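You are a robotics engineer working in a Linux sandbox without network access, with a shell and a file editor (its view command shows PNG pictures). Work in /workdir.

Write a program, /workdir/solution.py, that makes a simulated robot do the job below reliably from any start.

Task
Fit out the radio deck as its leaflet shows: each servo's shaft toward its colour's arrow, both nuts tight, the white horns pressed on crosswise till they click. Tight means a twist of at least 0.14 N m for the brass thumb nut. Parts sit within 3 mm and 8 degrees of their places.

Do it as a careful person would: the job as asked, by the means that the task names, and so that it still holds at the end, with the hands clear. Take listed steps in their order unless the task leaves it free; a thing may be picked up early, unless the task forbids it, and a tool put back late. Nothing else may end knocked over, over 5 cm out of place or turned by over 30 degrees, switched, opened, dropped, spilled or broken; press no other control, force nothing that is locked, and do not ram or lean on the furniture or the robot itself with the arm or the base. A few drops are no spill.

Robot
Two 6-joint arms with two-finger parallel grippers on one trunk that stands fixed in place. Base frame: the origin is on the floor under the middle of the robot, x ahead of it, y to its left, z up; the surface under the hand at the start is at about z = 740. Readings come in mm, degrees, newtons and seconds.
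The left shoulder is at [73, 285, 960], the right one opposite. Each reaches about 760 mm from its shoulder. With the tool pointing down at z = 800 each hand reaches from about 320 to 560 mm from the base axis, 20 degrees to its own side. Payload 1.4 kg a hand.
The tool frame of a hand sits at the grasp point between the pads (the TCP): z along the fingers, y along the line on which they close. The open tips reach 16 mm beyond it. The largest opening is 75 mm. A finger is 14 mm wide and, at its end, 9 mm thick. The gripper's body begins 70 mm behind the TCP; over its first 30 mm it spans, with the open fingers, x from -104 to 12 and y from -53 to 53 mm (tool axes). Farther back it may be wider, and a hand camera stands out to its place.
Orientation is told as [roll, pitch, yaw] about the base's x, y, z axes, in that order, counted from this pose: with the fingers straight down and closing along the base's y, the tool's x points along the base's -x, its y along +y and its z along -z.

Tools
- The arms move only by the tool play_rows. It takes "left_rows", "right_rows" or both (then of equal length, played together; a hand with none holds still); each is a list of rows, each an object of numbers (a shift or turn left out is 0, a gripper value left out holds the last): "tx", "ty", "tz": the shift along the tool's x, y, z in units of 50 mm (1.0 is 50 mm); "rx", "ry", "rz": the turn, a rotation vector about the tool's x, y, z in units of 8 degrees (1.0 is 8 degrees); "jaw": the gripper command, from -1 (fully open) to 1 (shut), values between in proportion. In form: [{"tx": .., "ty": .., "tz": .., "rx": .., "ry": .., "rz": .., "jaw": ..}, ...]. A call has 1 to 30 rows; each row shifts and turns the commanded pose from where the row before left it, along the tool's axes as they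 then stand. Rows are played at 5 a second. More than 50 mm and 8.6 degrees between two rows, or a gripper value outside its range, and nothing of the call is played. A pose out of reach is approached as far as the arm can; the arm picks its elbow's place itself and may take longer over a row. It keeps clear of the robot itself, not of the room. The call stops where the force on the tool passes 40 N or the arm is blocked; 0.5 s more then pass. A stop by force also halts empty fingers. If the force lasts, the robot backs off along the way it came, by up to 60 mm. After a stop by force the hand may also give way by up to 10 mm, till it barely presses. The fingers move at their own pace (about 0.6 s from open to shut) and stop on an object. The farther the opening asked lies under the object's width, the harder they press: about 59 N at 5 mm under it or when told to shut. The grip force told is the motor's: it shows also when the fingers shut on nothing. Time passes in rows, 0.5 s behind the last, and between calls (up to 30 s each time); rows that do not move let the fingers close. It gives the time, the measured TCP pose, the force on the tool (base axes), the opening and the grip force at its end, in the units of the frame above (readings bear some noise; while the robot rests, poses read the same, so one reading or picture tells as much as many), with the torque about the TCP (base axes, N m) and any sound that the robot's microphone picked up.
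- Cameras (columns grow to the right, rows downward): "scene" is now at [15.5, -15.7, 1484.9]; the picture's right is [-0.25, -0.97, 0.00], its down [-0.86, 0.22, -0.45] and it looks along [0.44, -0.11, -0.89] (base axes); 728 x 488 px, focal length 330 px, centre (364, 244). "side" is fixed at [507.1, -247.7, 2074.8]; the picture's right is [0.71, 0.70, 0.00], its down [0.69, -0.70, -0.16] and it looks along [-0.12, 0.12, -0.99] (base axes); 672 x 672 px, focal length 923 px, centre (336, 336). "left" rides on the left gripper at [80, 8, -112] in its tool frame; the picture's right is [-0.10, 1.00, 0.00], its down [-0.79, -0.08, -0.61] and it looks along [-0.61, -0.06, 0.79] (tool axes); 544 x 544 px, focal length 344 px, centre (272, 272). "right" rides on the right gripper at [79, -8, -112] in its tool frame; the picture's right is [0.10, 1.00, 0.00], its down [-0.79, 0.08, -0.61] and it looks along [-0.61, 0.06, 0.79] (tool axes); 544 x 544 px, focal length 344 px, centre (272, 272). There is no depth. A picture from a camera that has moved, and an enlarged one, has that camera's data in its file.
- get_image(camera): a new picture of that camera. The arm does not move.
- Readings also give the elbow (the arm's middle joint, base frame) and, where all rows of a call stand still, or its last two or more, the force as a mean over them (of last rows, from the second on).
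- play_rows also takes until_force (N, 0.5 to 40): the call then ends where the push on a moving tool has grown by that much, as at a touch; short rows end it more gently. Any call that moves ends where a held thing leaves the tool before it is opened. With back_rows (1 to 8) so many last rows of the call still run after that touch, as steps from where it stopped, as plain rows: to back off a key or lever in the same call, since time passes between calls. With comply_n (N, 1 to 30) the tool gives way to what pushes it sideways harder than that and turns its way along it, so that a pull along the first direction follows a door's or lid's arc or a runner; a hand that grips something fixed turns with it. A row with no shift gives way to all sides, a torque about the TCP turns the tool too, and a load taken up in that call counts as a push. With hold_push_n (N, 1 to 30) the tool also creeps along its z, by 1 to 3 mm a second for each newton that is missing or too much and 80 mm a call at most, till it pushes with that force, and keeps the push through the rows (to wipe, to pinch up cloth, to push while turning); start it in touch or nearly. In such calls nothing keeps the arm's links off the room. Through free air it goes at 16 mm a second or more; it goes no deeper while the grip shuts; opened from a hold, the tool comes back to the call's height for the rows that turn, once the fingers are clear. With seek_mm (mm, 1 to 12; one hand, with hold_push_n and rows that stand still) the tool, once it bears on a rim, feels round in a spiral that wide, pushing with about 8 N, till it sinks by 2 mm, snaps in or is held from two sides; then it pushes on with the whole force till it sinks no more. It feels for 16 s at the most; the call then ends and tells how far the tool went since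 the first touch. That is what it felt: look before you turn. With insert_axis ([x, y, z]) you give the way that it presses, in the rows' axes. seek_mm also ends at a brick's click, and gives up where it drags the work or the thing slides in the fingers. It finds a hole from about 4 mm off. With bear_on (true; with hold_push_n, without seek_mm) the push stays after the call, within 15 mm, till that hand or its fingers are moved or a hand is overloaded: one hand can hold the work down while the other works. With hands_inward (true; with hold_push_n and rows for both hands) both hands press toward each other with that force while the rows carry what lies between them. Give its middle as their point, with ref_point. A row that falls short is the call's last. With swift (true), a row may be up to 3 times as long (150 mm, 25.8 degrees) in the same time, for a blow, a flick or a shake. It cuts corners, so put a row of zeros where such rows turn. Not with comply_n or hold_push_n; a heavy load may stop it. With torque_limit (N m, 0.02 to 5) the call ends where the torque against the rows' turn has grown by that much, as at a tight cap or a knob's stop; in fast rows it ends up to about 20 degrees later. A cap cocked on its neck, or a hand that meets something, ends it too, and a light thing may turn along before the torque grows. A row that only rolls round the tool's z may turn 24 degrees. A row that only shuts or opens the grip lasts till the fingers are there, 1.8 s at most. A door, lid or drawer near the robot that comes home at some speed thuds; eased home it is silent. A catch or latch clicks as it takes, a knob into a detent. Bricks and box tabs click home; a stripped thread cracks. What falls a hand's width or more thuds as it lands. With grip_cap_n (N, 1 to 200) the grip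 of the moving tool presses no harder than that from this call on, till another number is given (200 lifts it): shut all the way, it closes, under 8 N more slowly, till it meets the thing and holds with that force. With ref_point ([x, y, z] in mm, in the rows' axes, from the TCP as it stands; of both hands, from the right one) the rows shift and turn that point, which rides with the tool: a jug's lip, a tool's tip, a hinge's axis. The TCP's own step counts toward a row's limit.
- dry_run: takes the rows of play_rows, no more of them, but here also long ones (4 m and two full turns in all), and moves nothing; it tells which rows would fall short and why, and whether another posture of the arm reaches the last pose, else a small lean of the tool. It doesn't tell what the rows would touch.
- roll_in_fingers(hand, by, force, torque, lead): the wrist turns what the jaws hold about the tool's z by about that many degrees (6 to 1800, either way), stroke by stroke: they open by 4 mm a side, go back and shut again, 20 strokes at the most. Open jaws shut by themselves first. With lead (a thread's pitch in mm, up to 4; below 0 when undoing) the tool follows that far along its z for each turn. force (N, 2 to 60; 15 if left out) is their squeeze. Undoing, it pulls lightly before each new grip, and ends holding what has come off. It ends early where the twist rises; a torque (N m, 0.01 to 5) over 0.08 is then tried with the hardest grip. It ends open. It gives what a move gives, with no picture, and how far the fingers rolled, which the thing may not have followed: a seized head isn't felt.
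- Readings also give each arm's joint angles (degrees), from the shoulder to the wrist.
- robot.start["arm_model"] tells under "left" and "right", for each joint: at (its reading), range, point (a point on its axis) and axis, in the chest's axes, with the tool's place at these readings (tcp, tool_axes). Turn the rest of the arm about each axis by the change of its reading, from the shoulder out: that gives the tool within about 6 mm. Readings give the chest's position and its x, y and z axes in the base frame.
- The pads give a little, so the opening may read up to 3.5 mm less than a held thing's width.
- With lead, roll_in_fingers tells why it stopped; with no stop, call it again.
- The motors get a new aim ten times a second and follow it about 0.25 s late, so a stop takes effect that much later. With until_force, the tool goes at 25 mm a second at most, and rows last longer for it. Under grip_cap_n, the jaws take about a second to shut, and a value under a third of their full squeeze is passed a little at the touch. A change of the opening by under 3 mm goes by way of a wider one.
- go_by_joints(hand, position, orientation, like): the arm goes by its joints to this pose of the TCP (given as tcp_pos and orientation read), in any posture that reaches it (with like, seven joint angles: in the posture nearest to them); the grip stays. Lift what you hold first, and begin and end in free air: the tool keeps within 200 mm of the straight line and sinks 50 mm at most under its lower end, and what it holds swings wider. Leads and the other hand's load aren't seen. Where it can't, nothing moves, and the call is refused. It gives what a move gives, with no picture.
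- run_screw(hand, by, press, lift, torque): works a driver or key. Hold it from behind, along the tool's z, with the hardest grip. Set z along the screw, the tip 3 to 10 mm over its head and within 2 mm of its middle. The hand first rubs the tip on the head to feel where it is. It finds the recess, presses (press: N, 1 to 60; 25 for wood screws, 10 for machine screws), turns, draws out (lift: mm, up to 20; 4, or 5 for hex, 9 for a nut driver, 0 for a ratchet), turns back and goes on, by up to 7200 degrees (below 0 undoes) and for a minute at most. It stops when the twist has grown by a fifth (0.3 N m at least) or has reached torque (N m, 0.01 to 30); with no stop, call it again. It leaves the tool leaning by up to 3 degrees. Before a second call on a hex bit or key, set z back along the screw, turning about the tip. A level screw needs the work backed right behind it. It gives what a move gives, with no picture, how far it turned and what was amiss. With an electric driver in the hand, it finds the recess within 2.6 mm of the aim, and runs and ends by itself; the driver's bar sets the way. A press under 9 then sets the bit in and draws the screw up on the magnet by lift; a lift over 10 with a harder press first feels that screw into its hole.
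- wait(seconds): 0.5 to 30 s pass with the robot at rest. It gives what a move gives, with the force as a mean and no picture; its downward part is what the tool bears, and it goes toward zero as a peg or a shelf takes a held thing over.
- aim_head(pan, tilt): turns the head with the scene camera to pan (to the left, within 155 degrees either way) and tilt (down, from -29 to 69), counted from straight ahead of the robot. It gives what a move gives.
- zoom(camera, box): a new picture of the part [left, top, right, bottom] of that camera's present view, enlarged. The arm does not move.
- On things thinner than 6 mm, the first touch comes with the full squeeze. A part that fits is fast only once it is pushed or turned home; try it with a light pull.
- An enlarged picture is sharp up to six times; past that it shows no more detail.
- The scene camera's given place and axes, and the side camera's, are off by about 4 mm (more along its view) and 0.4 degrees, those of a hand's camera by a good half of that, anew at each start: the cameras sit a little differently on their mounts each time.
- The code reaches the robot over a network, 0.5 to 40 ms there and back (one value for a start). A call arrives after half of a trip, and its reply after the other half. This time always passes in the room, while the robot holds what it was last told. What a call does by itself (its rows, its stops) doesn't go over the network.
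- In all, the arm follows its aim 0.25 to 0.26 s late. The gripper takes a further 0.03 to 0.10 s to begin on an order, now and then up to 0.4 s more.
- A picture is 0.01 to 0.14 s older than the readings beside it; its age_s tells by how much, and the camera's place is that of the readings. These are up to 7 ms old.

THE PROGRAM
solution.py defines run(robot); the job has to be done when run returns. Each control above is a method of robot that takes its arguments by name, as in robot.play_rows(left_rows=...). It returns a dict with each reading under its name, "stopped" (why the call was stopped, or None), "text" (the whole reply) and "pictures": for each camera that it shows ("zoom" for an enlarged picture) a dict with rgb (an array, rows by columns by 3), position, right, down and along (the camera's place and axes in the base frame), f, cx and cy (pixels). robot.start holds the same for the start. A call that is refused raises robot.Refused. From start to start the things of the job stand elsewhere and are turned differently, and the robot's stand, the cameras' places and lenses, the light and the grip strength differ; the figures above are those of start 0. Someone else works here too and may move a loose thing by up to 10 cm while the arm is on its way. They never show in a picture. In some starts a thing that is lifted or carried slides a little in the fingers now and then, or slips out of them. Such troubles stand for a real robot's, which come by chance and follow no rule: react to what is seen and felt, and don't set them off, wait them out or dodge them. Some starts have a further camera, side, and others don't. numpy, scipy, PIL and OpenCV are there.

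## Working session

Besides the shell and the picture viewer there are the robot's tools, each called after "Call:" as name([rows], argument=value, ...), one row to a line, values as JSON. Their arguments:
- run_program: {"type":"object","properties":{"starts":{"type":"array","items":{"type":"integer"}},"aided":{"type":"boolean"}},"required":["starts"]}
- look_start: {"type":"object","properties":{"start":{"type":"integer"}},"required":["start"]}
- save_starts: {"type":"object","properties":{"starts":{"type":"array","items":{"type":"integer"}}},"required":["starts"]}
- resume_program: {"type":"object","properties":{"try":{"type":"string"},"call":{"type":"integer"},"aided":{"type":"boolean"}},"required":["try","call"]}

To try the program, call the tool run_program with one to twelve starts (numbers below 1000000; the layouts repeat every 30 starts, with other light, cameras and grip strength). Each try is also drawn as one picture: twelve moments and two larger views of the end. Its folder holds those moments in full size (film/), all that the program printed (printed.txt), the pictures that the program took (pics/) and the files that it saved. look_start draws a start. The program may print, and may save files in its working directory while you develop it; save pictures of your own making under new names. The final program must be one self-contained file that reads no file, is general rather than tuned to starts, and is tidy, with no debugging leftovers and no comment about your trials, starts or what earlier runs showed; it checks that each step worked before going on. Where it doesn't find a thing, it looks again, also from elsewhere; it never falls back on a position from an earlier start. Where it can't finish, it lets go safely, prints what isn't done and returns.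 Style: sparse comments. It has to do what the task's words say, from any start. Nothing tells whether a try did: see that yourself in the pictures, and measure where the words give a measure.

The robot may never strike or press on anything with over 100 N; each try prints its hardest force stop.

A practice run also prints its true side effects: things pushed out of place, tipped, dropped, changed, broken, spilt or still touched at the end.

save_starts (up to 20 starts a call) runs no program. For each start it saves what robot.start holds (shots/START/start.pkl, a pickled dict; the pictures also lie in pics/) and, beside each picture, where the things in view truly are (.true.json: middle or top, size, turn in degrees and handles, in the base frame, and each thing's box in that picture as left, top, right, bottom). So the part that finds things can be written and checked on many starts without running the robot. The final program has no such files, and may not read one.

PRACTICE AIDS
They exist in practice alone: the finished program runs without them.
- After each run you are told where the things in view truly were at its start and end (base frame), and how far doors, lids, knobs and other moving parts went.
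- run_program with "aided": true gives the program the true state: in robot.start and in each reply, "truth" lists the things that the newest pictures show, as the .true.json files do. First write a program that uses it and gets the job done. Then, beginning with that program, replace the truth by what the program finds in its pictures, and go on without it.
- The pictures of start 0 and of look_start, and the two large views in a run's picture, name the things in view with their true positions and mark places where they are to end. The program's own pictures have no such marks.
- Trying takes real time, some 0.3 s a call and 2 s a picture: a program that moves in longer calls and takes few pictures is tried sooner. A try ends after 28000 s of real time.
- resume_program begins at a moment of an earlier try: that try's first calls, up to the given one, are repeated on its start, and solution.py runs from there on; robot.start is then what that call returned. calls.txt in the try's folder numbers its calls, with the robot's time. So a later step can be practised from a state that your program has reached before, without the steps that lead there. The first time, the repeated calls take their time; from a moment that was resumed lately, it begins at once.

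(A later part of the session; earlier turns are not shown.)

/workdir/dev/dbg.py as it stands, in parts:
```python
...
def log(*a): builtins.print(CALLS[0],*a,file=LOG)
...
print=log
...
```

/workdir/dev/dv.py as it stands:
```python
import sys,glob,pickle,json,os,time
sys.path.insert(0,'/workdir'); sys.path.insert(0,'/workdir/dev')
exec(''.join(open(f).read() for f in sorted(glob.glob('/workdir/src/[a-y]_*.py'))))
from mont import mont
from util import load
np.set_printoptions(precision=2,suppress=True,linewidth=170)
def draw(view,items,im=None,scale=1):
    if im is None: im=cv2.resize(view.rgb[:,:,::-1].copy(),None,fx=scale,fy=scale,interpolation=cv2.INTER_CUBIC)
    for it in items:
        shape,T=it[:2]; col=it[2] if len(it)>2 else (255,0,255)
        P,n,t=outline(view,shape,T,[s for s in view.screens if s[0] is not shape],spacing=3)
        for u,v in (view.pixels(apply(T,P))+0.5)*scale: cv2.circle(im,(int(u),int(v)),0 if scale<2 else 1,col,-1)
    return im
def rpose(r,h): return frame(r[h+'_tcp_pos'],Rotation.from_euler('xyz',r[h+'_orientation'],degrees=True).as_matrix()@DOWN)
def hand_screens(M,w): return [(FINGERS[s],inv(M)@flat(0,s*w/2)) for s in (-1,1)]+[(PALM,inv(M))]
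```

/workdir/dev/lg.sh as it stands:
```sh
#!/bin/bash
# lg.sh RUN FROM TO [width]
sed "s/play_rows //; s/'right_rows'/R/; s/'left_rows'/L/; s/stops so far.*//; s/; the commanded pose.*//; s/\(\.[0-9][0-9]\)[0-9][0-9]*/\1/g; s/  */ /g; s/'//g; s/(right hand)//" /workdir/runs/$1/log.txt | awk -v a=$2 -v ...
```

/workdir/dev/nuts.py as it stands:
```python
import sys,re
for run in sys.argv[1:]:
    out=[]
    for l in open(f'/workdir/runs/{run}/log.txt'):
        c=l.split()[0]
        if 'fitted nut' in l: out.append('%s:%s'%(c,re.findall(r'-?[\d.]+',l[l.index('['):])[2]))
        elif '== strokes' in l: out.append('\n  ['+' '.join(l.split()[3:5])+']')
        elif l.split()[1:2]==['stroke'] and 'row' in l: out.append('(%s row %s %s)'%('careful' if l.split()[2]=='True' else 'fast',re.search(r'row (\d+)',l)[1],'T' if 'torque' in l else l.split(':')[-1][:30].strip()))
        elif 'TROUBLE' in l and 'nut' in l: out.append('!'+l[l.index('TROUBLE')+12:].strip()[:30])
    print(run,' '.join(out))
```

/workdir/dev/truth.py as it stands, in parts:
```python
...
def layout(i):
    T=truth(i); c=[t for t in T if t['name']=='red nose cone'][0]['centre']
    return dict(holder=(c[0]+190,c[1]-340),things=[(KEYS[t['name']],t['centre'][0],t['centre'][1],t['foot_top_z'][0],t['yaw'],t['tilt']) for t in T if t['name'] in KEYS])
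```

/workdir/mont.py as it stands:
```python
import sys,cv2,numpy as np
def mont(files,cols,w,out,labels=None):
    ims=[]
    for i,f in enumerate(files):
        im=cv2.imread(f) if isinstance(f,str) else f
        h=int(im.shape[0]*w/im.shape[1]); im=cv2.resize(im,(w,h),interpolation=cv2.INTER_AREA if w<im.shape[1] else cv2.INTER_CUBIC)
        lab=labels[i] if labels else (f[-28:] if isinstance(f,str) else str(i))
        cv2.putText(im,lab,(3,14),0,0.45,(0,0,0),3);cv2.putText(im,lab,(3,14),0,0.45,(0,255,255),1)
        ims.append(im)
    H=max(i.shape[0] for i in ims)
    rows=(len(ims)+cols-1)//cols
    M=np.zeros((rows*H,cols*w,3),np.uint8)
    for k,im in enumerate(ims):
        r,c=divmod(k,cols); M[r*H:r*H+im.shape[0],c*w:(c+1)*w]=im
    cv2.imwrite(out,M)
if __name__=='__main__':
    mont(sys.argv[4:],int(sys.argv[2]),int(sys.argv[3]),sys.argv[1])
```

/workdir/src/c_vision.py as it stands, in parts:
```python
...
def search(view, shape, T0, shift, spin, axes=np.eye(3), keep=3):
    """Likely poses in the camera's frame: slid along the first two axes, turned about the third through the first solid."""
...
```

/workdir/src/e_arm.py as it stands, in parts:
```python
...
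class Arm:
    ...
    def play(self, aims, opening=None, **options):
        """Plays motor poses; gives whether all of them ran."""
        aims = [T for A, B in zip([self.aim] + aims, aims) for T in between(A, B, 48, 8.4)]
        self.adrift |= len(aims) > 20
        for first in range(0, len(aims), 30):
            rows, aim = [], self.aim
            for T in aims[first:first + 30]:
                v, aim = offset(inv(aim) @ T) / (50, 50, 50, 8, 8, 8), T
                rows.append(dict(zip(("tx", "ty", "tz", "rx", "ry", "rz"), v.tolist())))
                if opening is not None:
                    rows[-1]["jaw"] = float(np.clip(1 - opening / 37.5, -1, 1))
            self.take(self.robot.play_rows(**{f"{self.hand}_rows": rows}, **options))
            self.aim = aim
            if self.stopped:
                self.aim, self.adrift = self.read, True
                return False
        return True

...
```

View /workdir/tmp/a.png

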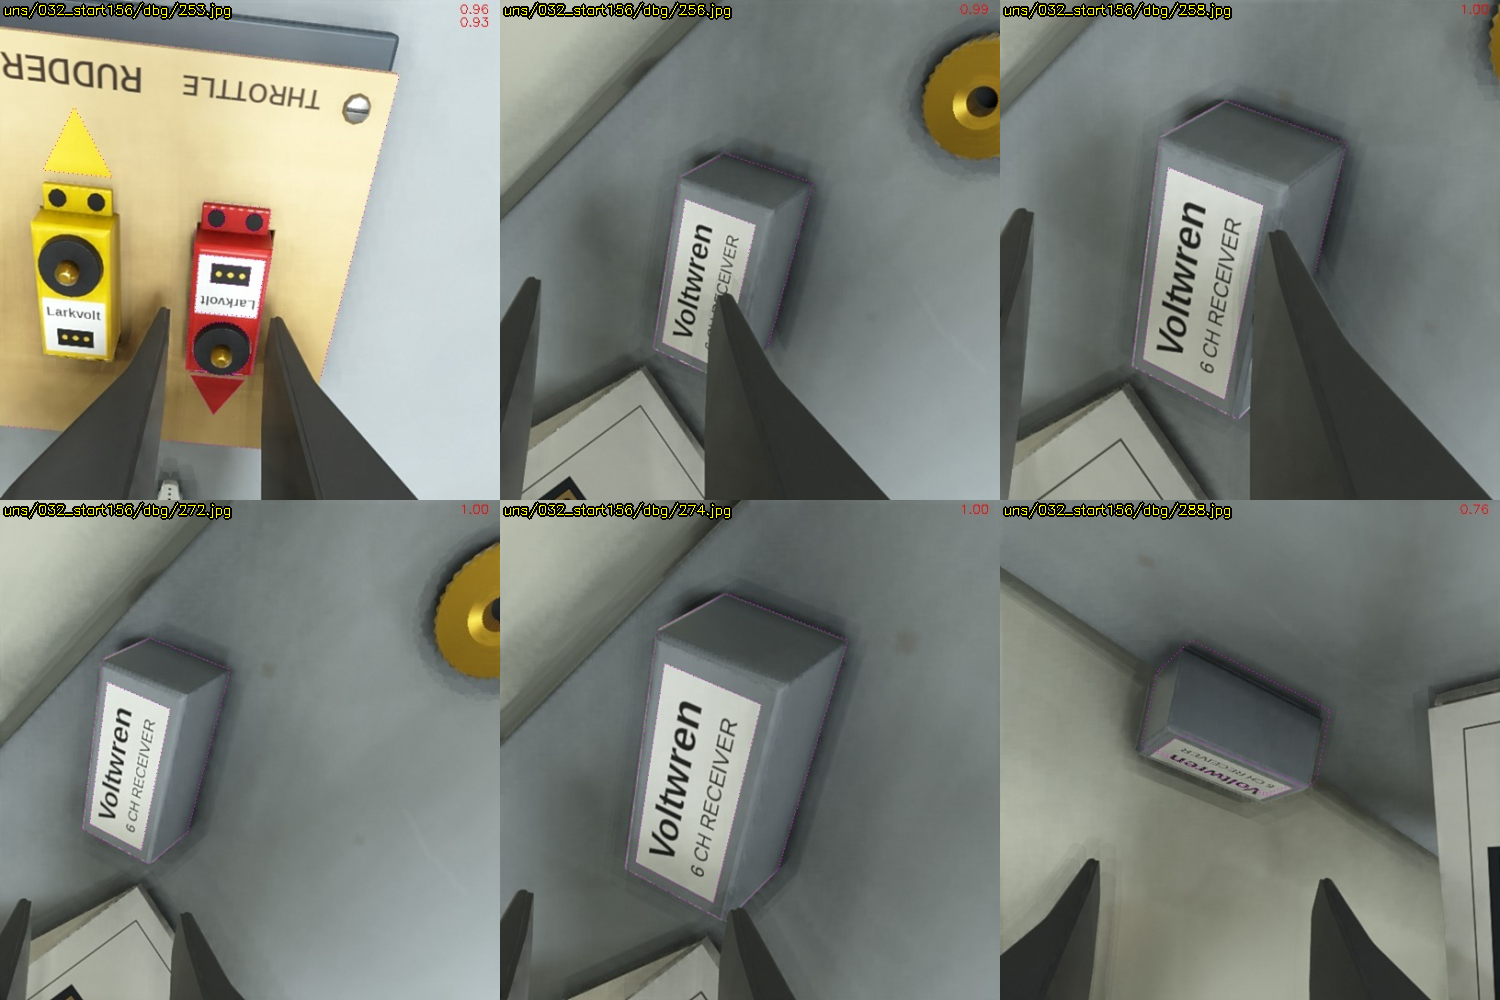

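```bash
cd /workdir; cat > dev/gr.py <<'E'
import sys,re,glob,numpy as np
from scipy.spatial.transform import Rotation as Ro
rows=[]
for run in sys.argv[1:]:
  for f in sorted(glob.glob(f'/workdir/runs/{run}_start*/log.txt')):
    cur=None
    for l in open(f):
        l=l.replace('np.float64','')
        m=re.match(r"(\d+) == relay (.*?) (right|left) (\S+) (\S+) (True|False) \[([^\]]*)\]",l)
        if m: cur=dict(run=f.split('/')[-2][:3]+'_'+f.split('/')[-2][9:],call=m[1],kind=m[2].split()[-1],w=float(m[4]),lean=int(m[5]),plain=m[6]=='True',pose=np.array(m[7].split(),float)); continue
        m=re.match(r"(\d+) == plan (.*?) (\S+) \('(right|left)', (\S+), (\S+), [^\[]*\[([^\]]*)\]",l)
        if m: cur=dict(run=f.split('/')[-2][:3]+'_'+f.split('/')[-2][9:],call=m[1],kind=m[2].split()[-1],w=float(m[5]),lean=int(m[6]),plain=True,pose=np.array(m[7].split(),float)); continue
        if cur is None: continue
        m=re.match(r"\d+ +at \[([^\]]*)\]",l)
        if m: cur['at']=np.array(m[1].split(),float)
        m=re.search(r"grip_cap_n': \d+\} \[([^\]]*)\] \[([^\]]*)\].* w (\S+)",l)
        if m and 'w2' not in cur:
            R=Ro.from_euler('xyz',eval(m[2]),degrees=True).as_matrix()@np.diag([-1,1,-1])
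            P=Ro.from_rotvec(cur['pose'][3:],degrees=True).as_matrix()
            y=P.T@R[:,1]; cur['roll']=abs(np.degrees(np.arcsin(R[2,1]))); cur['skew']=abs((np.degrees(np.arctan2(y[0],y[1]))+90)%180-90); cur['w2']=float(m[3]); cur['up']=P[2,2]
        if re.match(r"\d+ +held",l): cur['res']='ok'; rows.append(cur); cur=None
        elif 'TROUBLE' in l: cur['res']=l.split('TROUBLE')[1].strip()[4:32]; rows.append(cur); cur=None
n={}
for r in rows:
    if r['plain'] and abs(r['lean'])<=20 and r.get('up',1)>0.9 and r['res']=='ok': n[r['kind']]=n.get(r['kind'],0)+1; r['skip']=1
print('easy ok',n)
for r in sorted(rows,key=lambda r:(r['kind'],r['w'],round(r.get('roll',-9)/8),r['lean'])):
    if 'skip' not in r and ('at' in r or 'get down' in r['res']): print(r['run'],r['call'],r['kind'],r['w'],'l',r['lean'],'r %.0f'%r.get('roll',-1),'s %.0f'%r.get('skew',-1) if r['kind']!='nut' else '','P' if r['plain'] else 'n','' if r.get('up',1)>0.9 else 'LYING',r.get('w2',''),r['res'][:22].replace('fingers ',''),np.round(r['at'][:3],0).astype(int) if 'at' in r and r['res']!='ok' else '')
E
python dev/gr.py 028 030 031 032 | sed 's/  */ /g' | grep -v " P .* ok\b.*XX" | awk '{print}' | grep -v "servo .* P [0-9.]* ok" | head -150
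```

```text
easy ok {'servo': 158, 'receiver': 132, 'battery': 57, 'strap': 46, 'nut': 84, 'horn': 132}
032_153 225 battery 24.0 l -25 r 1 s 1 P 22.5 ok 
031_132 208 battery 24.0 l 10 r 5 s 1 n 22.8 ok 
032_154 252 battery 24.0 l -10 r 14 s 2 n 23.4 ok 
030_27 216 battery 24.0 l 20 r 14 s 3 n 23.7 ok 
031_148 198 battery 48.0 l -25 r 0 s 89 P 46.7 ok 
030_17 836 horn 10.5 l -38 r -1 s -1 n do not get dow 
030_17 825 horn 10.5 l 50 r 3 s 0 n 0.0 did not close [0 0 1]
030_17 852 horn 10.5 l 50 r 11 s 0 n 0.1 did not close [-1 -1 0]
030_17 802 horn 10.5 l -30 r 19 s 1 n 0.0 did not close [ 1 -3 -2]
032_169 840 horn 11.4 l -30 r 0 s 85 P LYING 11.0 ok 
030_6 2029 horn 11.4 l 45 r 1 s 88 P LYING 0.1 did not close [-8 0 3]
030_6 2067 horn 11.4 l 45 r 0 s 59 P LYING 11.0 ok 
032_169 876 horn 11.4 l 45 r 1 s 88 P LYING 10.8 ok 
032_179 1530 horn 11.4 l 45 r 4 s 88 P LYING 10.8 ok 
030_29 1420 horn 11.4 l 45 r 4 s 88 P LYING 10.8 ok 
031_137 1084 horn 12.2 l -38 r -1 s -1 n do not get dow 
028_17 812 horn 12.2 l -35 r -1 s -1 n do not get dow 
028_17 825 horn 12.2 l -35 r -1 s -1 n do not get dow 
031_137 1097 horn 12.2 l -35 r -1 s -1 n do not get dow 
031_137 1110 horn 12.2 l -35 r -1 s -1 n do not get dow 
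031_137 1127 horn 12.2 l -38 r 4 s 18 n 11.0 ok 
032_161 892 horn 12.2 l -38 r 4 s 36 n 0.0 did not close [ 3 0 -4]
028_11 826 horn 12.2 l -35 r 3 s 18 n 10.6 ok 
028_4 1080 horn 12.2 l 0 r 1 s 2 P LYING 11.8 ok 
028_4 1110 horn 12.2 l 0 r 1 s 3 P LYING 11.4 ok 
028_4 1147 horn 12.2 l 0 r 1 s 3 P LYING 11.7 ok 
028_4 1181 horn 12.2 l 0 r 1 s 3 P LYING 11.8 ok 
028_4 1214 horn 12.2 l 0 r 1 s 3 P LYING 11.4 ok 
028_4 1249 horn 12.2 l 0 r 1 s 2 P LYING 11.6 ok 
028_4 1286 horn 12.2 l 0 r 2 s 3 P LYING 11.8 ok 
028_4 1314 horn 12.2 l 0 r 1 s 2 P LYING 11.8 ok 
028_4 1357 horn 12.2 l 0 r 1 s 2 P LYING 11.8 ok 
028_4 1390 horn 12.2 l 0 r 1 s 2 P LYING 11.6 ok 
028_4 1421 horn 12.2 l 0 r 1 s 2 P LYING 11.7 ok 
028_4 1462 horn 12.2 l 0 r 1 s 2 P LYING 11.4 ok 
028_4 1496 horn 12.2 l 0 r 1 s 2 P LYING 11.7 ok 
028_4 1548 horn 12.2 l 0 r 1 s 3 P LYING 11.6 ok 
028_4 1584 horn 12.2 l 0 r 1 s 2 P LYING 11.8 ok 
028_4 1621 horn 12.2 l 0 r 1 s 2 P LYING 11.3 ok 
028_4 1657 horn 12.2 l 0 r 1 s 2 P LYING 11.6 ok 
028_4 1695 horn 12.2 l 0 r 1 s 2 P LYING 11.9 ok 
028_4 1727 horn 12.2 l 0 r 1 s 2 P LYING 12.0 ok 
028_4 1766 horn 12.2 l 0 r 1 s 3 P LYING 11.6 ok 
028_4 1806 horn 12.2 l 0 r 1 s 3 P LYING 12.0 ok 
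028_4 1838 horn 12.2 l 0 r 1 s 1 P LYING 11.3 ok 
028_4 1876 horn 12.2 l 0 r 2 s 3 P LYING 11.4 ok 
028_4 1909 horn 12.2 l 0 r 1 s 2 P LYING 11.6 ok 
028_4 1940 horn 12.2 l 0 r 0 s 1 P LYING 11.6 ok 
028_4 1973 horn 12.2 l 0 r 1 s 3 P LYING 11.4 ok 
028_4 2006 horn 12.2 l 0 r 1 s 2 P LYING 11.6 ok 
030_5 718 horn 12.2 l 35 r 0 s 3 P 11.0 ok 
031_125 845 horn 12.2 l 35 r 1 s 3 P 11.2 ok 
028_11 802 horn 12.2 l 45 r 2 s 55 n 0.2 did not close [ 0 -2 1]
032_161 816 horn 12.2 l 45 r 2 s 55 n 0.0 did not close [ 0 -1 1]
032_161 873 horn 12.2 l 50 r 2 s 36 n 0.4 did not close [-1 -1 0]
028_0 753 horn 36.0 l 10 r -1 s -1 P do not get dow 
028_0 789 horn 36.0 l 10 r -1 s -1 P do not get dow 
032_150 809 horn 36.0 l 10 r -1 s -1 P do not get dow 
032_150 818 horn 36.0 l 10 r -1 s -1 P do not get dow 
030_5 689 horn 36.0 l 40 r -1 s -1 P do not get dow 
032_169 912 horn 36.0 l -30 r 2 s 88 P LYING 34.9 right arm was stopped [ 2 0 -2]
032_169 983 horn 36.0 l -30 r 3 s 71 P LYING 0.2 did not close [0 0 0]
032_179 1567 horn 36.0 l -30 r 1 s 89 P LYING 34.7 right arm was stopped [ 0 0 -4]
028_4 997 horn 36.0 l -20 r 1 s 84 P LYING 34.9 ok 
030_29 1453 horn 36.0 l -20 r 1 s 82 P LYING 35.3 ok 
030_5 838 horn 36.0 l -5 r 2 s 89 P 0.0 did not close [0 0 1]
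030_20 278 horn 36.0 l 0 r 1 s 89 P 38.2 did not close [0 0 0]
031_145 734 horn 36.0 l 25 r 0 s 87 P 34.5 ok 
031_148 726 horn 36.0 l 25 r 1 s 89 P 34.4 ok 
028_8 807 horn 36.0 l 30 r 1 s 77 P LYING 34.3 horn is not in the fin [ 1 -1 1]
031_128 870 horn 36.0 l 40 r 3 s 76 P LYING 8.3 did not close [ 1 2 -1]
028_29 1398 horn 36.0 l 45 r 2 s 88 P LYING 35.1 ok 
028_29 1465 horn 36.0 l 45 r 4 s 90 P LYING 35.0 horn is not in the fin [0 0 1]
028_29 1542 horn 36.0 l 45 r 4 s 90 P LYING 35.1 horn is not in the fin [0 0 1]
028_29 1580 horn 36.0 l 45 r 4 s 89 P LYING 34.9 horn is not in the fin [ 0 0 -1]
028_29 1614 horn 36.0 l 45 r 4 s 89 P LYING 35.3 horn is not in the fin [ 0 -2 1]
028_29 1729 horn 36.0 l 45 r 3 s 88 P LYING 35.3 horn is not in the fin [0 1 0]
028_29 1764 horn 36.0 l 45 r 2 s 86 P LYING 35.2 horn is not in the fin [-1 1 0]
030_6 1942 horn 36.0 l 45 r 1 s 89 P 34.8 ok 
030_6 2051 horn 36.0 l 45 r 0 s 74 P LYING 0.0 did not close [-5 2 2]
030_6 2101 horn 36.0 l 45 r 1 s 89 P LYING 34.8 ok 
028_29 1502 horn 36.0 l 45 r 5 s 88 P LYING 35.0 horn is not in the fin [-1 -1 1]
028_29 1655 horn 36.0 l 45 r 6 s 88 P LYING 35.4 horn is not in the fin [-1 0 1]
028_29 1693 horn 36.0 l 45 r 4 s 90 P LYING 34.8 horn is not in the fin [ 0 -1 0]
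028_29 1798 horn 36.0 l 45 r 4 s 89 P LYING 35.1 horn is not in the fin [-1 -1 -1]
030_15 484 nut 21.4 l -38 r -1 P do not get dow 
030_15 508 nut 21.4 l -38 r -1 P do not get dow 
030_6 1051 nut 21.4 l -30 r -1 P do not get dow 
031_148 282 nut 21.4 l 0 r -1 P do not get dow 
031_137 405 nut 21.4 l 40 r -1 n do not get dow 
030_5 380 nut 21.4 l -35 r 0 P 20.0 ok 
030_6 568 nut 21.4 l -30 r 1 P LYING 20.7 ok 
030_6 683 nut 21.4 l -30 r 1 P LYING 20.7 ok 
031_137 611 nut 21.4 l -30 r 2 P LYING 20.6 ok 
030_15 315 nut 21.4 l -25 r 1 P LYING 20.9 ok 
030_6 1582 nut 21.4 l -20 r 2 P LYING 20.6 ok 
030_6 716 nut 21.4 l -5 r 1 P LYING 20.4 ok 
030_6 918 nut 21.4 l -5 r 2 P LYING 20.1 ok 
030_6 1100 nut 21.4 l -5 r 1 P LYING 20.0 ok 
030_6 1376 nut 21.4 l 0 r 2 P LYING 20.3 ok 
031_137 552 nut 21.4 l 0 r 3 P LYING 19.9 ok 
028_6 570 nut 21.4 l 5 r 1 P LYING 20.4 nut is not in the fing [-1 0 0]
030_6 887 nut 21.4 l 15 r 1 P LYING 20.8 ok 
030_6 955 nut 21.4 l 15 r 2 P LYING 20.7 ok 
030_6 1166 nut 21.4 l 15 r 1 P LYING 20.2 ok 
030_6 1344 nut 21.4 l 15 r 2 P LYING 19.7 ok 
030_6 1477 nut 21.4 l 15 r 2 P LYING 20.1 ok 
030_6 618 nut 21.4 l 20 r 1 P LYING 20.0 ok 
030_6 749 nut 21.4 l 20 r 2 P LYING 20.0 ok 
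030_6 780 nut 21.4 l 20 r 1 P LYING 20.5 ok 
030_6 810 nut 21.4 l 20 r 1 P LYING 21.2 ok 
030_6 850 nut 21.4 l 20 r 1 P LYING 20.7 ok 
030_6 992 nut 21.4 l 20 r 1 P LYING 20.7 ok 
030_6 1132 nut 21.4 l 20 r 2 P LYING 20.7 ok 
030_6 1517 nut 21.4 l 20 r 1 P LYING 20.2 ok 
028_17 343 nut 21.4 l 30 r 0 P 20.2 ok 
031_148 391 nut 21.4 l 30 r 2 P 20.5 ok 
030_19 443 nut 21.4 l 35 r 4 P LYING 20.3 ok 
028_17 479 nut 21.4 l 40 r 2 P 19.4 ok 
030_6 1023 nut 21.4 l 40 r 0 P LYING 20.6 ok 
030_17 437 nut 21.4 l 45 r 2 P 20.2 ok 
030_19 292 nut 21.4 l 45 r 4 P 20.4 ok 
030_6 482 nut 21.4 l 45 r 1 P 20.0 ok 
030_6 536 nut 21.4 l 45 r 2 P LYING 20.3 ok 
030_6 652 nut 21.4 l 45 r 2 P LYING 19.7 ok 
030_6 1064 nut 21.4 l 45 r 1 P LYING 20.5 ok 
030_6 1201 nut 21.4 l 45 r 2 P LYING 20.1 ok 
030_6 1226 nut 21.4 l 45 r 0 P LYING 20.7 ok 
030_6 1299 nut 21.4 l 45 r 1 P LYING 20.6 ok 
030_6 1413 nut 21.4 l 45 r 1 P LYING 19.6 ok 
030_6 1442 nut 21.4 l 45 r 0 P LYING 20.8 ok 
030_6 1551 nut 21.4 l 45 r 1 P LYING 20.6 ok 
031_125 415 nut 21.4 l 45 r 0 n 19.6 ok 
031_137 417 nut 21.4 l 45 r 2 P 20.4 ok 
031_137 581 nut 21.4 l 45 r 3 P LYING 20.5 ok 
030_19 335 nut 21.4 l 50 r 4 P 20.3 ok 
030_6 1262 nut 21.4 l 50 r 1 P LYING 20.8 ok 
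032_169 429 nut 21.4 l 50 r 3 n 19.5 ok 
030_15 530 nut 21.4 l -38 r 5 P 19.6 ok 
030_15 266 nut 21.4 l -35 r 5 P 20.5 ok 
031_128 410 nut 21.4 l -35 r 7 n 20.1 ok 
032_171 471 nut 21.4 l -30 r 10 n 0.0 did not close [ 0 -2 -2]
028_19 299 nut 21.4 l -20 r 8 n 19.7 ok 
030_24 397 nut 21.4 l -20 r 6 n 20.4 ok 
032_174 433 nut 21.4 l -20 r 6 n 20.8 ok 
030_20 418 nut 21.4 l -10 r 8 n 19.9 ok 
031_132 403 nut 21.4 l -10 r 4 n 20.1 ok 
031_142 427 nut 21.4 l -10 r 8 n 19.7 ok 
031_146 350 nut 21.4 l -10 r 9 n 20.3 ok 
```

```bash
cd /workdir; python dev/gr.py 026 028 030 031 032 | sed 's/  */ /g' | grep -v "horn\|LYING" | grep -E " n | P .*(did|do not|arm|is not)" | grep -v "nut .* ok\|battery" | head -40; python dev/gr.py 026 028 030 031 032 | sed 's/  */ /g' | grep -E "(receiver|servo|strap|battery).* P .* ok" | grep -v LYING | awk '{print $3,$4,$6}' | sort | uniq -c | tr '\n' ';'
```

```text
030_15 484 nut 21.4 l -38 r -1 P do not get dow 
030_15 508 nut 21.4 l -38 r -1 P do not get dow 
030_6 1051 nut 21.4 l -30 r -1 P do not get dow 
026_23 392 nut 21.4 l -20 r -1 P do not get dow 
031_148 282 nut 21.4 l 0 r -1 P do not get dow 
031_137 405 nut 21.4 l 40 r -1 n do not get dow 
032_171 471 nut 21.4 l -30 r 10 n 0.0 did not close [ 0 -2 -2]
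032_171 509 nut 21.4 l 50 r 6 n 0.3 did not close [1 1 1]
030_8 2665 receiver 24.0 l 0 r -1 s -1 P do not get dow 
030_27 156 receiver 24.0 l -30 r 3 s 2 n 22.7 ok 
030_7 192 receiver 24.0 l -10 r 7 s 2 n 23.7 ok 
026_1 144 receiver 24.0 l 15 r 5 s 2 n 22.6 ok 
026_21 199 receiver 24.0 l 40 r 6 s 3 n 22.8 ok 
031_145 181 receiver 24.0 l 40 r 6 s 3 n 22.8 ok 
032_171 204 receiver 24.0 l 40 r 6 s 3 n 22.7 ok 
028_23 161 receiver 24.0 l 50 r 9 s 1 n 22.6 ok 
031_138 145 receiver 24.0 l 0 r 16 s 1 n 22.7 ok 
028_11 179 receiver 24.0 l 40 r 15 s 2 n 22.7 ok 
032_161 196 receiver 24.0 l 40 r 15 s 2 n 23.0 ok 
026_4 209 receiver 24.0 l 0 r 24 s 3 n 23.0 ok 
028_4 187 receiver 24.0 l 0 r 24 s 3 n 23.0 ok 
030_4 226 receiver 24.0 l 0 r 25 s 3 n 22.8 ok 
032_154 181 receiver 24.0 l 0 r 24 s 2 n 23.0 ok 
032_156 253 receiver 24.0 l 0 r 37 s 1 n 0.0 did not close [ 1 -1 -2]
032_156 269 receiver 24.0 l 10 r 37 s 3 n 0.1 did not close [-1 -1 -2]
030_19 149 receiver 48.0 l 50 r 3 s 88 n 46.9 ok 
026_17 98 servo 20.0 l 20 r -1 s -1 n do not get dow 
028_6 96 servo 20.0 l 45 r 0 s 90 n 19.1 ok 
030_6 95 servo 20.0 l 45 r 0 s 90 n 18.6 ok 
032_156 73 servo 20.0 l 45 r 0 s 90 n 18.9 ok 
028_5 52 servo 20.0 l 0 r 7 s 89 n 18.9 ok 
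030_5 53 servo 20.0 l 0 r 7 s 89 n 18.7 ok 
031_125 51 servo 20.0 l 0 r 7 s 89 n 18.6 ok 
031_145 124 servo 20.0 l 0 r 9 s 87 n 18.4 ok 
028_17 116 servo 20.0 l 50 r 20 s 90 n 19.0 ok 
026_17 166 servo 20.0 l 0 r 29 s 89 n 18.7 ok 
028_17 174 servo 20.0 l 0 r 29 s 89 n 18.4 ok 
030_17 163 servo 20.0 l 0 r 29 s 90 n 18.4 ok 
031_137 161 servo 20.0 l 0 r 29 s 89 n 19.0 ok 
026_17 107 servo 20.0 l 40 r 29 s 87 n 19.2 ok 
      1 battery 24.0 -25;      1 battery 48.0 -25;      1 receiver 24.0 -30;      1 receiver 24.0 45;      1 receiver 48.0 -25;      2 receiver 48.0 30;      2 receiver 48.0 45;      1 servo 20.0 25;      1 servo 20.0 35;      2 servo 20.0 50;      4 servo 40.0 40;
```

```bash
cd /workdir
dev/lg.sh 032_start171 471 492 120; awk '$1>=474 && $1<=491' runs/032_start171/moves.txt | cut -c1-130; python mont.py tmp/a.png 4 400 $(ls runs/032_start171/dbg/*.jpg | awk -F'[/.]' '$4>=472 && $4<=492' | head -4) $(ls runs/032_start154/dbg/*.jpg | awk -F'[/.]' '$4>=740' | head -4); ls dev/e1[0-4].py; grep -ln dry_run dev/*.py; python dev/nuts.py 028_start23 026_start23 030_start29 026_start3 2>&1 | grep -o "start[0-9]*\|\[right [0-9]*\]\|\[left [0-9]*\]" | tr '\n' ' '
```

```text
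471 == plan nut 54.08 (right, 21.4, -35, np.float64(28.4)) [ 287.8 -465.2 740. 0. 0. -6.7]
471 == by relay 12.64
471 == relay nut right 21.4 -30 False [ 287.8 -465.2 740. 0. 0. -6.7] [ 458.6 -152.7 740. 0. 0. 90. ]
474 sight nut 0.98 [-2.6 -1. -0.9 -0.1 -0.5 -8.9]
476 sight nut 0.94 [ 0.1 -0.1 2.7 -0.2 -0.4 0.3]
484 at [ 0.4 -1.5 -2.1 0. 0. 0.1]
485 {R: 1, grip_cap_n: 200} [289.3, -462.0, 768.4] [-11.7, 30.8, 5.9] F [-0.5, 0.1, 0.8] T [-0.01, 0.05, 0.02] w 0.0 39.
485 TROUBLE the fingers did not close on the nut
485 Setback: the fingers did not close on the nut.
487 == plan nut 45.29 (right, 21.4, -35, np.float64(35.4)) [ 285.2 -466.1 740. 0. 0. -15.3]
487 == by relay 17.13
487 == relay nut right 21.4 -30 False [ 285.2 -466.1 740. 0. 0. -15.3] [ 458.6 -167.7 740. -0. -0. -120. ]
491 sight nut 0.24 [-14.2 -19.2 1.8 -0.1 0. 7.8]
491 TROUBLE the nut is not where it was
491 Setback: the nut is not where it was.
475 r 3 [ 290.3 -462.7  777.8] aim-read [-0.7  0.3 -1.4] [-0.5  0.3  0.6] Fz 0.7 Tz -0.01 w 36.2
477 r 2 [ 290.7 -461.9  769.7] aim-read [ 0.1 -0.2 -2.1] [-0.4 -0.1  0.5] Fz 1.7 Tz -0.02 w 36.2
478 r 1 [ 290.8 -462.6  766.8] aim-read [ 0.4  0.2 -2.2] [-0.1 -0.3  0.3] Fz 0.0 Tz 0.03 w 36.2
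479 r 1 [ 292.4 -463.8  764.8] aim-read [-0.8  1.5 -3.1] [-0.2  0.   0.1] Fz 2.4 Tz -0.01 w 36.1
480 r 1 [ 292.8 -462.9  765. ] aim-read [-1.7  1.3 -5. ] [-0.2  0.1  0.1] Fz 2.7 Tz 0.02 w 36.1
481 r 1 [ 292.5 -463.7  764.9] aim-read [-2.   2.3 -6.8] [-0.2  0.2 -0.1] Fz 3.2 Tz -0.09 w 36.1
482 r 1 [ 292.2 -463.9  764.7] aim-read [-2.2  3.1 -8.4] [-0.2  0.3 -0.2] Fz 5.6 Tz -0.1 w 36.1
483 r 1 [ 292.6 -462.9  764.8] aim-read [ -3.    2.9 -10.1] [-0.2  0.2 -0.2] Fz 4.5 Tz -0.08 w 36.1
484 r 1 [ 292.5 -463.4  765.3] aim-read [ 0.1  0.5 -1.5] [-0. -0.  0.] Fz -0.2 Tz 0.02 w 36.2
485 r 1 [ 292.4 -464.4  766.7] aim-read [ 0.2  1.5 -3. ] [-0.3 -0.3  0.1] Fz 0.8 Tz 0.02 w 0.0
486 r 1 [ 291.7 -463.7  766.2] aim-read [ 0.9  0.8 -2.5] [-0.  -0.3  0.2] Fz 0.7 Tz -0.01 w 8.0
487 r 9 [ 289.9 -463.   886.2] aim-read [ 1.8 -0.7  3.8] [ 0.2 -0.4  0.2] Fz -0.6 Tz -0.02 w 8.0
488 r 7 [ 284.2 -464.4  791.4] aim-read [-0.8 -0.5 -0.1] [ 0.1  0.2 -0.2] Fz -1.6 Tz -0.05 w 28.9
489 r 1 [ 283.3 -464.3  790.2] aim-read [ 0.1 -0.6  1.1] [ 0.1  0.1 -0.2] Fz -0.6 Tz 0.01 w 28.9
490 r 1 [ 283.3 -464.3  790.2] aim-read [ 0.1 -0.6  1.1] [ 0.1  0.1 -0.2] Fz 0.6 Tz -0.02 w 28.9
dev/e10.py
dev/e11.py
dev/e12.py
dev/e13.py
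dev/e14.py
dev/e12.py
start23 [right 33] [right 4] [right 33] [right 4] start23 [right 33] [right 5] start29 [right 33] [right 5] [right 33] [right 5] start3 [right 32] [right 23] [right 32] [right 23] 
```

View /workdir/tmp/a.png

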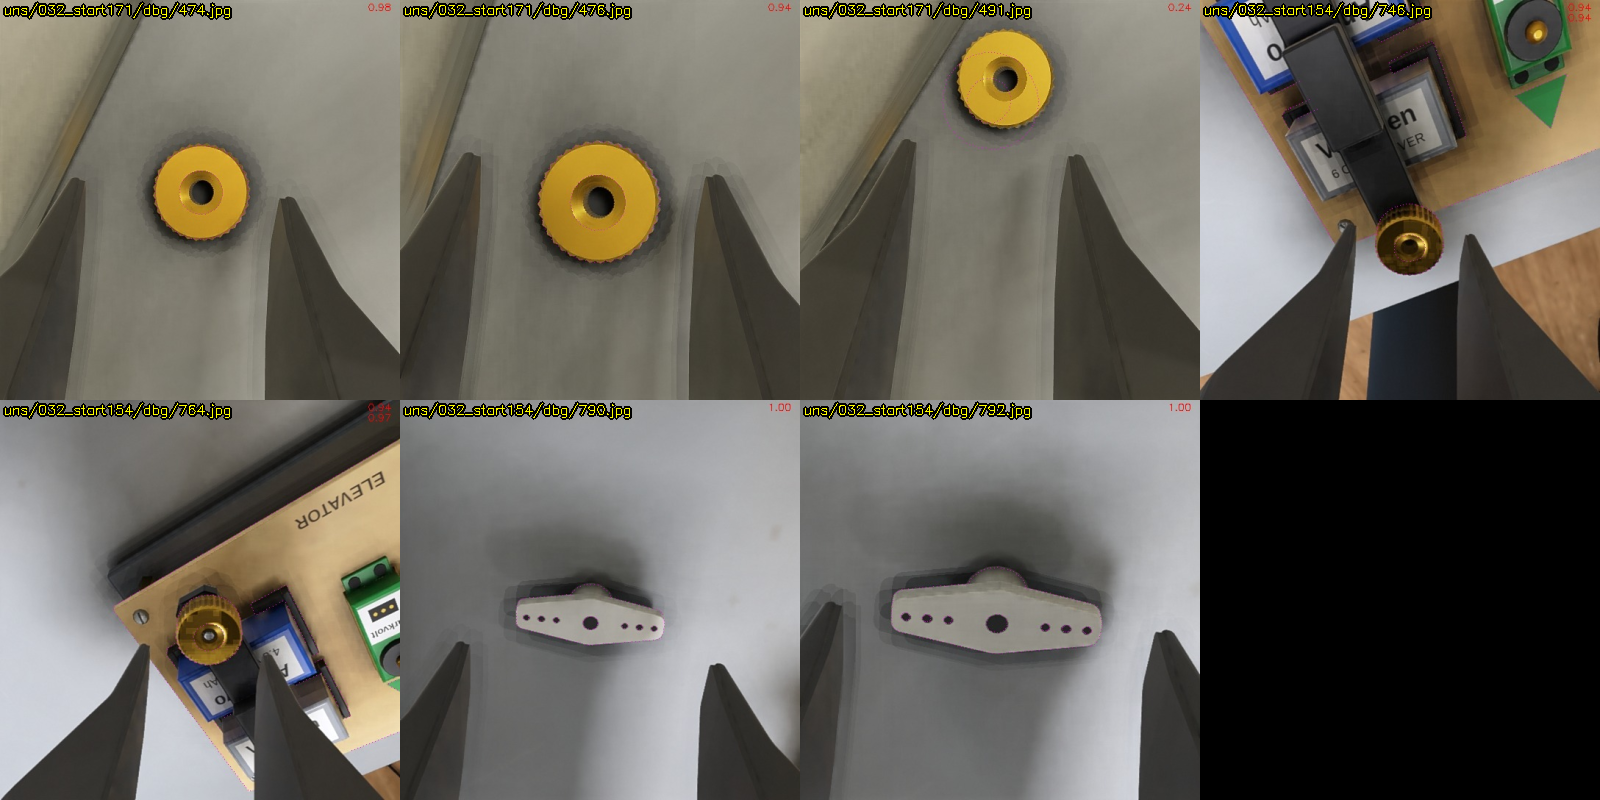

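```bash
cd /workdir; cat dev/e12.py | head -40; ls runs | grep ^025; head -c 900 runs/025*/log.txt
```

```text
def run(robot):
    arm=Arm(robot,'right'); rng=np.random.default_rng(0); out=[]
    obst=Obstacles(STAND,[])
    while len(out)<260:
        T=flat(rng.uniform(180,290),rng.uniform(-470,-30),rng.choice([760,830,890]),rng.uniform(-180,180))@frame(R=turn((0,1,0),-rng.uniform(-35,45))@DOWN)
        if leeway(joints('right',T))<2: continue
        g=min(obst.gaps('right',T,50))
        if not -5<g<45: continue
        S=shifted(T,(120,0,40))
        if leeway(joints('right',S))<2: continue
        q0,q1=arm.q,joints('right',S)
        path=[forward('right',q) for q in np.linspace(q0,q1,6)[1:]]+[T]
        rows=[dict(zip(("tx","ty","tz","rx","ry","rz"),(offset(inv(A)@B)/(50,50,50,8,8,8)).tolist())) for A,B in zip([arm.read]+path,path)]
        try: r=robot.dry_run(right_rows=rows)
        except robot.Refused as e: log('refused',e); continue
        if not out: log(r)
        out.append((T,g,r['text'])); log('%.0f'%g,r['text'][:200].replace('\n','|'))
    pickle.dump(out,open('dry.pkl','wb'))
025_start3
0 {'stopped': None, 'text': 'right hand would fall short: row 4, 5, 6 (row 4: the arm would meet the other arm; short by 58.0 mm and 23.0 degrees; no clear posture reaches the last pose from here)', 'right hand would fall short': 'row 4, 5, 6 (row 4: the arm would meet the other arm; short by 58.0 mm and 23.0 degrees; no clear posture reaches the last pose from here)', 'pictures': {}}
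0 33 right hand would fall short: row 4, 5, 6 (row 4: the arm would meet the other arm; short by 58.0 mm and 23.0 degrees; no clear posture reaches the last pose from here)
0 22 every row is in reach
0 27 every row is in reach
0 8 every row is in reach
0 36 every row is in reach
0 25 right hand would fall short: row 4, 5, 6 (row 4: the arm would meet the other arm; short by 30.0 mm and 3.0 degrees; no clear posture reaches the last pose from here)
0 21 right hand would fall short: row 6 (row 6: the arm woul
```

```bash
cd /workdir; for a in "169 756" "169 926" "179 1580"; do set -- $a; grep -B1 "^$2 TROUBLE" runs/032_start$1/log.txt | head -1 | sed 's/play_rows//' | cut -c1-420; awk -v n=$2 '$1>=n-3 && $1<=n' runs/032_start$1/moves.txt | cut -c1-130; done; cat dev/t14.py | head -30; grep -n "room" runs/032_start1{53,73,79}/log.txt | grep "==" | cut -c1-260
```

```text
756      {'right_rows': 21} [428.1, -191.2, 826.8] [0.6, -2.8, 26.8] F [-1.1, -0.2, -0.3] T [0.03, 0.02, -0.02] w 0.2 36.2 stopped in row 11 (right hand): the held thing left the tool; the commanded pose is now the measured one
753 r 4 [ 500.5 -283.1  770.4] aim-read [ 1.7 -0.4  5.6] [ 0.4 -0.6 -0.2] Fz -1.7 Tz -0.01 w 34.4
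754 r 1 [ 500.6 -283.1  770.3] aim-read [ 1.6 -0.4  5.7] [ 0.4 -0.6 -0.2] Fz -0.8 Tz 0.0 w 34.4
756 r 21 [ 420.3 -197.6  825.8] aim-read [0. 0. 0.] [0. 0. 0.] Fz -0.3 Tz -0.02 w 0.2
926      {'right_rows': 3} [440.4, -154.7, 767.2] [-1.9, 28.3, 85.8] F [-0.8, -0.4, 0.8] T [0.03, -0.01, -0.04] w 23.4 0.0 stopped in row 3 (right hand): the held thing left the tool; the commanded pose is now the measured one
923 r 1 [ 438.1 -157.9  759.6] aim-read [-0.2  1.5 -9.7] [ 0.4 -0.4  0.3] Fz 2.5 Tz -0.04 w 49.6
924 r 1 [ 437.8 -159.   760.9] aim-read [ 0.4  1.1 -2.3] [ 0.2 -0.2  0. ] Fz 0.1 Tz 0.0 w 49.6
925 r 1 [ 438.4 -158.2  760.8] aim-read [-0.2  0.3 -2.2] [ 0.1 -0.1  0. ] Fz 1.7 Tz -0.03 w 34.9
926 r 3 [ 438.3 -158.8  770.5] aim-read [0. 0. 0.] [0. 0. 0.] Fz 0.8 Tz -0.04 w 23.4
1580      {'right_rows': 3} [405.4, -147.0, 761.0] [-1.0, 26.0, 89.5] F [-4.3, -2.8, 0.8] T [0.07, -0.02, -0.02] w 22.9 0.2 stopped in row 3 (right hand): the held thing left the tool; the commanded pose is now the measured one
1577 r 1 [ 393.5 -153.6  760.2] aim-read [-1.8 -1.5 -9.9] [-0.5  0.4  0.1] Fz 3.8 Tz -0.01 w 50.3
1578 r 1 [ 393.4 -152.2  761.3] aim-read [ 0.1 -1.5 -2.1] [-0.2  0.   0.3] Fz -1.6 Tz 0.03 w 50.3
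1579 r 1 [ 393.9 -153.9  760.7] aim-read [-0.5  0.3 -1.5] [-0.   0.   0.1] Fz 3.1 Tz 0.01 w 34.7
1580 r 3 [ 394.1 -154.6  769. ] aim-read [0. 0. 0.] [0. 0. 0.] Fz 0.8 Tz -0.02 w 22.9
from dv import *
from truth import layout
K={'red':SERVOS['red'],'green':SERVOS['green'],'yellow':SERVOS['yellow'],'battery':BATTERY,'receiver':RECEIVER,'strap':STRAP,'horn':HORN,'nut':NUT}
class Rb: pass
def bench(i):
    r=Rb(); r.start=pickle.load(open(f'/workdir/shots/{i}/start.pkl','rb')); B=Job(r); L=layout(i); B.room=flat(*L['holder'],740)
    for n,x,y,z,yaw,t in L['things']:
        if n=='deck': B.deck=flat(x,y,z,yaw)
        else: B.parts.append(Part(K[n],flat(x,y,z,yaw)))
    return B
def gs(a,g): return '%s%d/%d%s'%('L'*(a.hand=='left'),g.width,g.lean,'*'*(not g.plain))
if __name__=='__main__':
  for i in map(int,sys.argv[1:]):
    B=bench(i); out=[]; t0=time.time()
    for pl in B.places:
        kind=pl.kind; goals=B.goals(kind)
        c=[(B.plan_direct(p,goals),p) for p in B.parts if p.kind is kind and not p.fitted]
        if not c: continue
        d,p=min(c,key=lambda a:a[0][0])
        if d[0]>5:
            (c2,way,P),p2=min(((B.plan_relay(p,goals),p) for _,p in c),key=lambda a:a[0][0])
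            if c2+2<d[0]: p=p2
            if min(c2,d[0])>8: out.append('%s[d%.0f r%.0f %s]'%(kind.name[:3],d[0],c2,gs(*way[:2]) if way else ''))
        p.pose=goals[0]; p.fitted=True; pl.part=p
        if kind is NUT:
            try: a,s=B.plan_strokes(p); (len(s)<20 or a.hand=='left') and out.append('stroke %s %d'%(a.hand,len(s)))
            except Trouble as e: out.append(str(e))
    print(i,'%.0fs'%(time.time()-t0),', '.join(out),flush=True)
runs/032_start153/log.txt:33:49 == room [ 494.9 -148.2  740.     0.     0.     0. ] [ 271.9 -182.   740.    -0.    -0.   -90.2] [-0.2 -0.4  0.8 -1.  -0.7  1.1  0.  -0.4  0.9 -0. ]
runs/032_start173/log.txt:38:62 == room [ 488.8 -198.6  740.     0.     0.     0. ] [ 242.1 -258.   740.    -0.    -0.   -92.7] [-0.4 -1.1  0.9 -0.2 -1.1  0.6  0.5 -0.2  0.7  0.2]
runs/032_start179/log.txt:44:54 == room [473.2 -99.5 740.    0.    0.    0. ] [ 239.1 -177.   740.    -0.    -0.   -92.9] [ 1.1 -0.4  1.8  2.8  2.9  1.3 -0.1 -0.3  0.8 -0.6]
```

```bash
cd /workdir/dev; python - <<'E'
import re,glob,numpy as np
from truth import layout
np.set_printoptions(precision=0,suppress=True)
for f in sorted(glob.glob('/workdir/runs/03[012]_*/log.txt')):
    s=int(f.split('start')[1].split('/')[0]); L=layout(s%30)
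    l=next(l for l in open(f) if '== room' in l); a=[np.array(x.split(),float) for x in re.findall(r'\[([^\]]*)\]',l)]
    d=[t for t in L['things'] if t[0]=='deck'][0]
    print(f.split('/')[-2][:3],s,'deck',a[1][:2]-d[1:3],'room',a[0][:2]-L['holder'],end=' | ')
E
cd ..; dev/lg.sh 032_start179 0 54 140 | grep -v "^[0-9]* {" | head -40
```

```text
030 15 deck [-22.   3.] room [-17.   4.] | 030 17 deck [-12.  -2.] room [-10.  -1.] | 030 19 deck [-10.  -3.] room [-8. -3.] | 030 20 deck [ 2. -0.] room [4. 1.] | 030 24 deck [-12.  -4.] room [-10.  -6.] | 030 27 deck [-12.  -2.] room [-9. -5.] | 030 29 deck [-20.  -1.] room [-16.   1.] | 030 4 deck [1. 0.] room [ 4. -1.] | 030 5 deck [5. 3.] room [9. 6.] | 030 6 deck [6. 4.] room [9. 5.] | 030 7 deck [1. 1.] room [5. 2.] | 030 8 deck [18.  6.] room [22.  8.] | 031 122 deck [-4.  2.] room [1. 4.] | 031 125 deck [5. 5.] room [9. 7.] | 031 128 deck [19.  6.] room [23.  9.] | 031 130 deck [-17.   1.] room [-15.   2.] | 031 132 deck [ 8. -5.] room [13. -4.] | 031 134 deck [-5. -4.] room [-4. -4.] | 031 137 deck [-13.  -2.] room [-7. -0.] | 031 138 deck [-3. -1.] room [ 1. -1.] | 031 142 deck [ 0. -3.] room [ 0. -5.] | 031 145 deck [-10.   2.] room [-7.  2.] | 031 146 deck [-15.   2.] room [-12.   3.] | 031 148 deck [-8. -2.] room [-3. -1.] | 032 150 deck [-5. -1.] room [-2.  0.] | 032 153 deck [2. 2.] room [5. 2.] | 032 154 deck [ 4. -0.] room [ 6. -2.] | 032 156 deck [7. 4.] room [10.  5.] | 032 159 deck [-0.  2.] room [2. 2.] | 032 161 deck [-10.  -3.] room [-9. -4.] | 032 165 deck [-23.   4.] room [-18.   5.] | 032 169 deck [-10.  -3.] room [-7. -3.] | 032 171 deck [ 4. -1.] room [8. 1.] | 032 173 deck [-3.  1.] room [-1.  1.] | 032 174 deck [-13.  -3.] room [-10.  -2.] | 032 179 deck [-20.  -1.] room [-17.   0.] | 1 sight deck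 0.93 [1.4 0.2 8.9 3.5 2. 0.7]
4 go_by_joints {hand: left, position: [222.67, 375.85, 1261.26], orientation: [-1.59e-15, -64.99, 25.00], like: [-25.3, -34.8, 0.0, 74.7, 75
5 go_by_joints {hand: right, position: [235.6, -363.8, 989.1], orientation: [2.48e-17, -0.39, 0.39], like: [-16.2, -9.8, 0.0, 111.5, 78.0, 8
9 sight deck 1.00 [-11.9 0.5 -0.3 0.4 1.2 0.1]
12 sight deck 0.99 [-0.1 0. 1.1 -0.8 0.4 0.1]
15 sight deck 1.00 [ 0.4 -0.7 -0.5 -0.9 0.3 -0.2]
18 sight deck 0.99 [ 0.6 0.2 0.1 -0.5 0.2 -0.2]
21 sight deck 1.00 [-0.4 -2.3 1.2 -0.9 0.2 0.2]
24 sight holder 1.00 [ 5.7 13.3 -5.3 0.1 0.2 -1. ]
28 sight green servo 0.90 [22.8 -5.8 -2. 0.1 0.1 66.5]
29 sight yellow servo 0.15 [-3. 15. -0.2 -0.1 -0.8 10.7]
30 sight yellow servo 0.19 [ -6.4 -6.8 -0.2 0. -0. 135.8]
31 sight battery 1.00 [16.1 -1.6 -0.6 -0.1 0.3 5.4]
32 sight receiver 1.00 [ 2. 4.7 -1.4 -0.3 0.1 39.4]
33 sight strap 0.38 [ 49. -8.9 0.4 -0. -0. -89.3]
34 sight strap 0.43 [ 42.8 -7.5 0.6 -0. -0.1 -89.2]
35 sight nut 0.98 [ 1.9 2.5 -1.3 -0.6 0.7 -6.8]
35 sight nut 0.87 [ 3.2 3.8 -3.8 -0.4 1.1 -2.8]
36 sight nut 0.97 [-1.3 3.1 -1.7 -0.1 -1. -8.2]
36 sight nut 0.92 [-0.9 2.8 -5.8 -0.2 -1.2 -6.9]
37 sight horn 0.17 [-9.3 6.4 0.2 0.1 -0.1 -1.5]
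37 sight horn 0.20 [ 11.5 -2.7 -0.1 -0.1 0.1 -42.7]
38 sight horn 0.20 [ 9.8 7.6 0. -0.1 0. -84. ]
38 sight horn 0.24 [ 8.2 -3.5 -0. 0.3 0.3 91.7]
38 sight horn 0.30 [ 4.9 -9.3 -0.1 0. 0.3 78.4]
42 sight strap 0.41 [-21.7 -15.2 0.5 -0.1 0. -89.2]
43 sight strap 0.99 [ 8.1 0.3 -2.3 0.3 -0.1 72.5]
44 sight horn 0.99 [ -5.2 1.9 -1.3 -0.7 0.6 -25.2]
45 sight horn 0.33 [ -4.5 2.6 -0.5 0.4 -0.1 -31.4]
46 sight horn 0.35 [ 10.7 -6.5 -0.7 0.4 0. -31.3]
50 sight yellow servo 0.93 [ -1.4 15.9 2.1 -0.1 0.9 -131.2]
51 sight red servo 0.97 [ 8.2 16.2 1.5 0.6 -1. 168.5]
52 sight horn 0.53 [ -6.9 4.6 -0.4 0.1 0.3 -36.2]
53 sight horn 0.56 [ 9. -8. -0.3 0.1 0.3 -36.1]
53 sight horn 0.36 [ 13.5 -0.4 12.1 -1.7 -36.1 -4.5]
53 sight horn 0.35 [-9.9 0.8 12.6 6.5 38.5 0.2]
53 sight horn 0.41 [ 2.5 -0.7 3.5 -7.2 -48.1 2.8]
53 sight horn 0.33 [ 5.9 -0. -5.2 7.8 44.5 -4.4]
53 sight horn 0.94 [10. 8.5 -0.7 0.6 -1.8 36.5]
53 sight horn 0.94 [ -8.7 10.5 0.1 0.9 1.7 -53.2]
```

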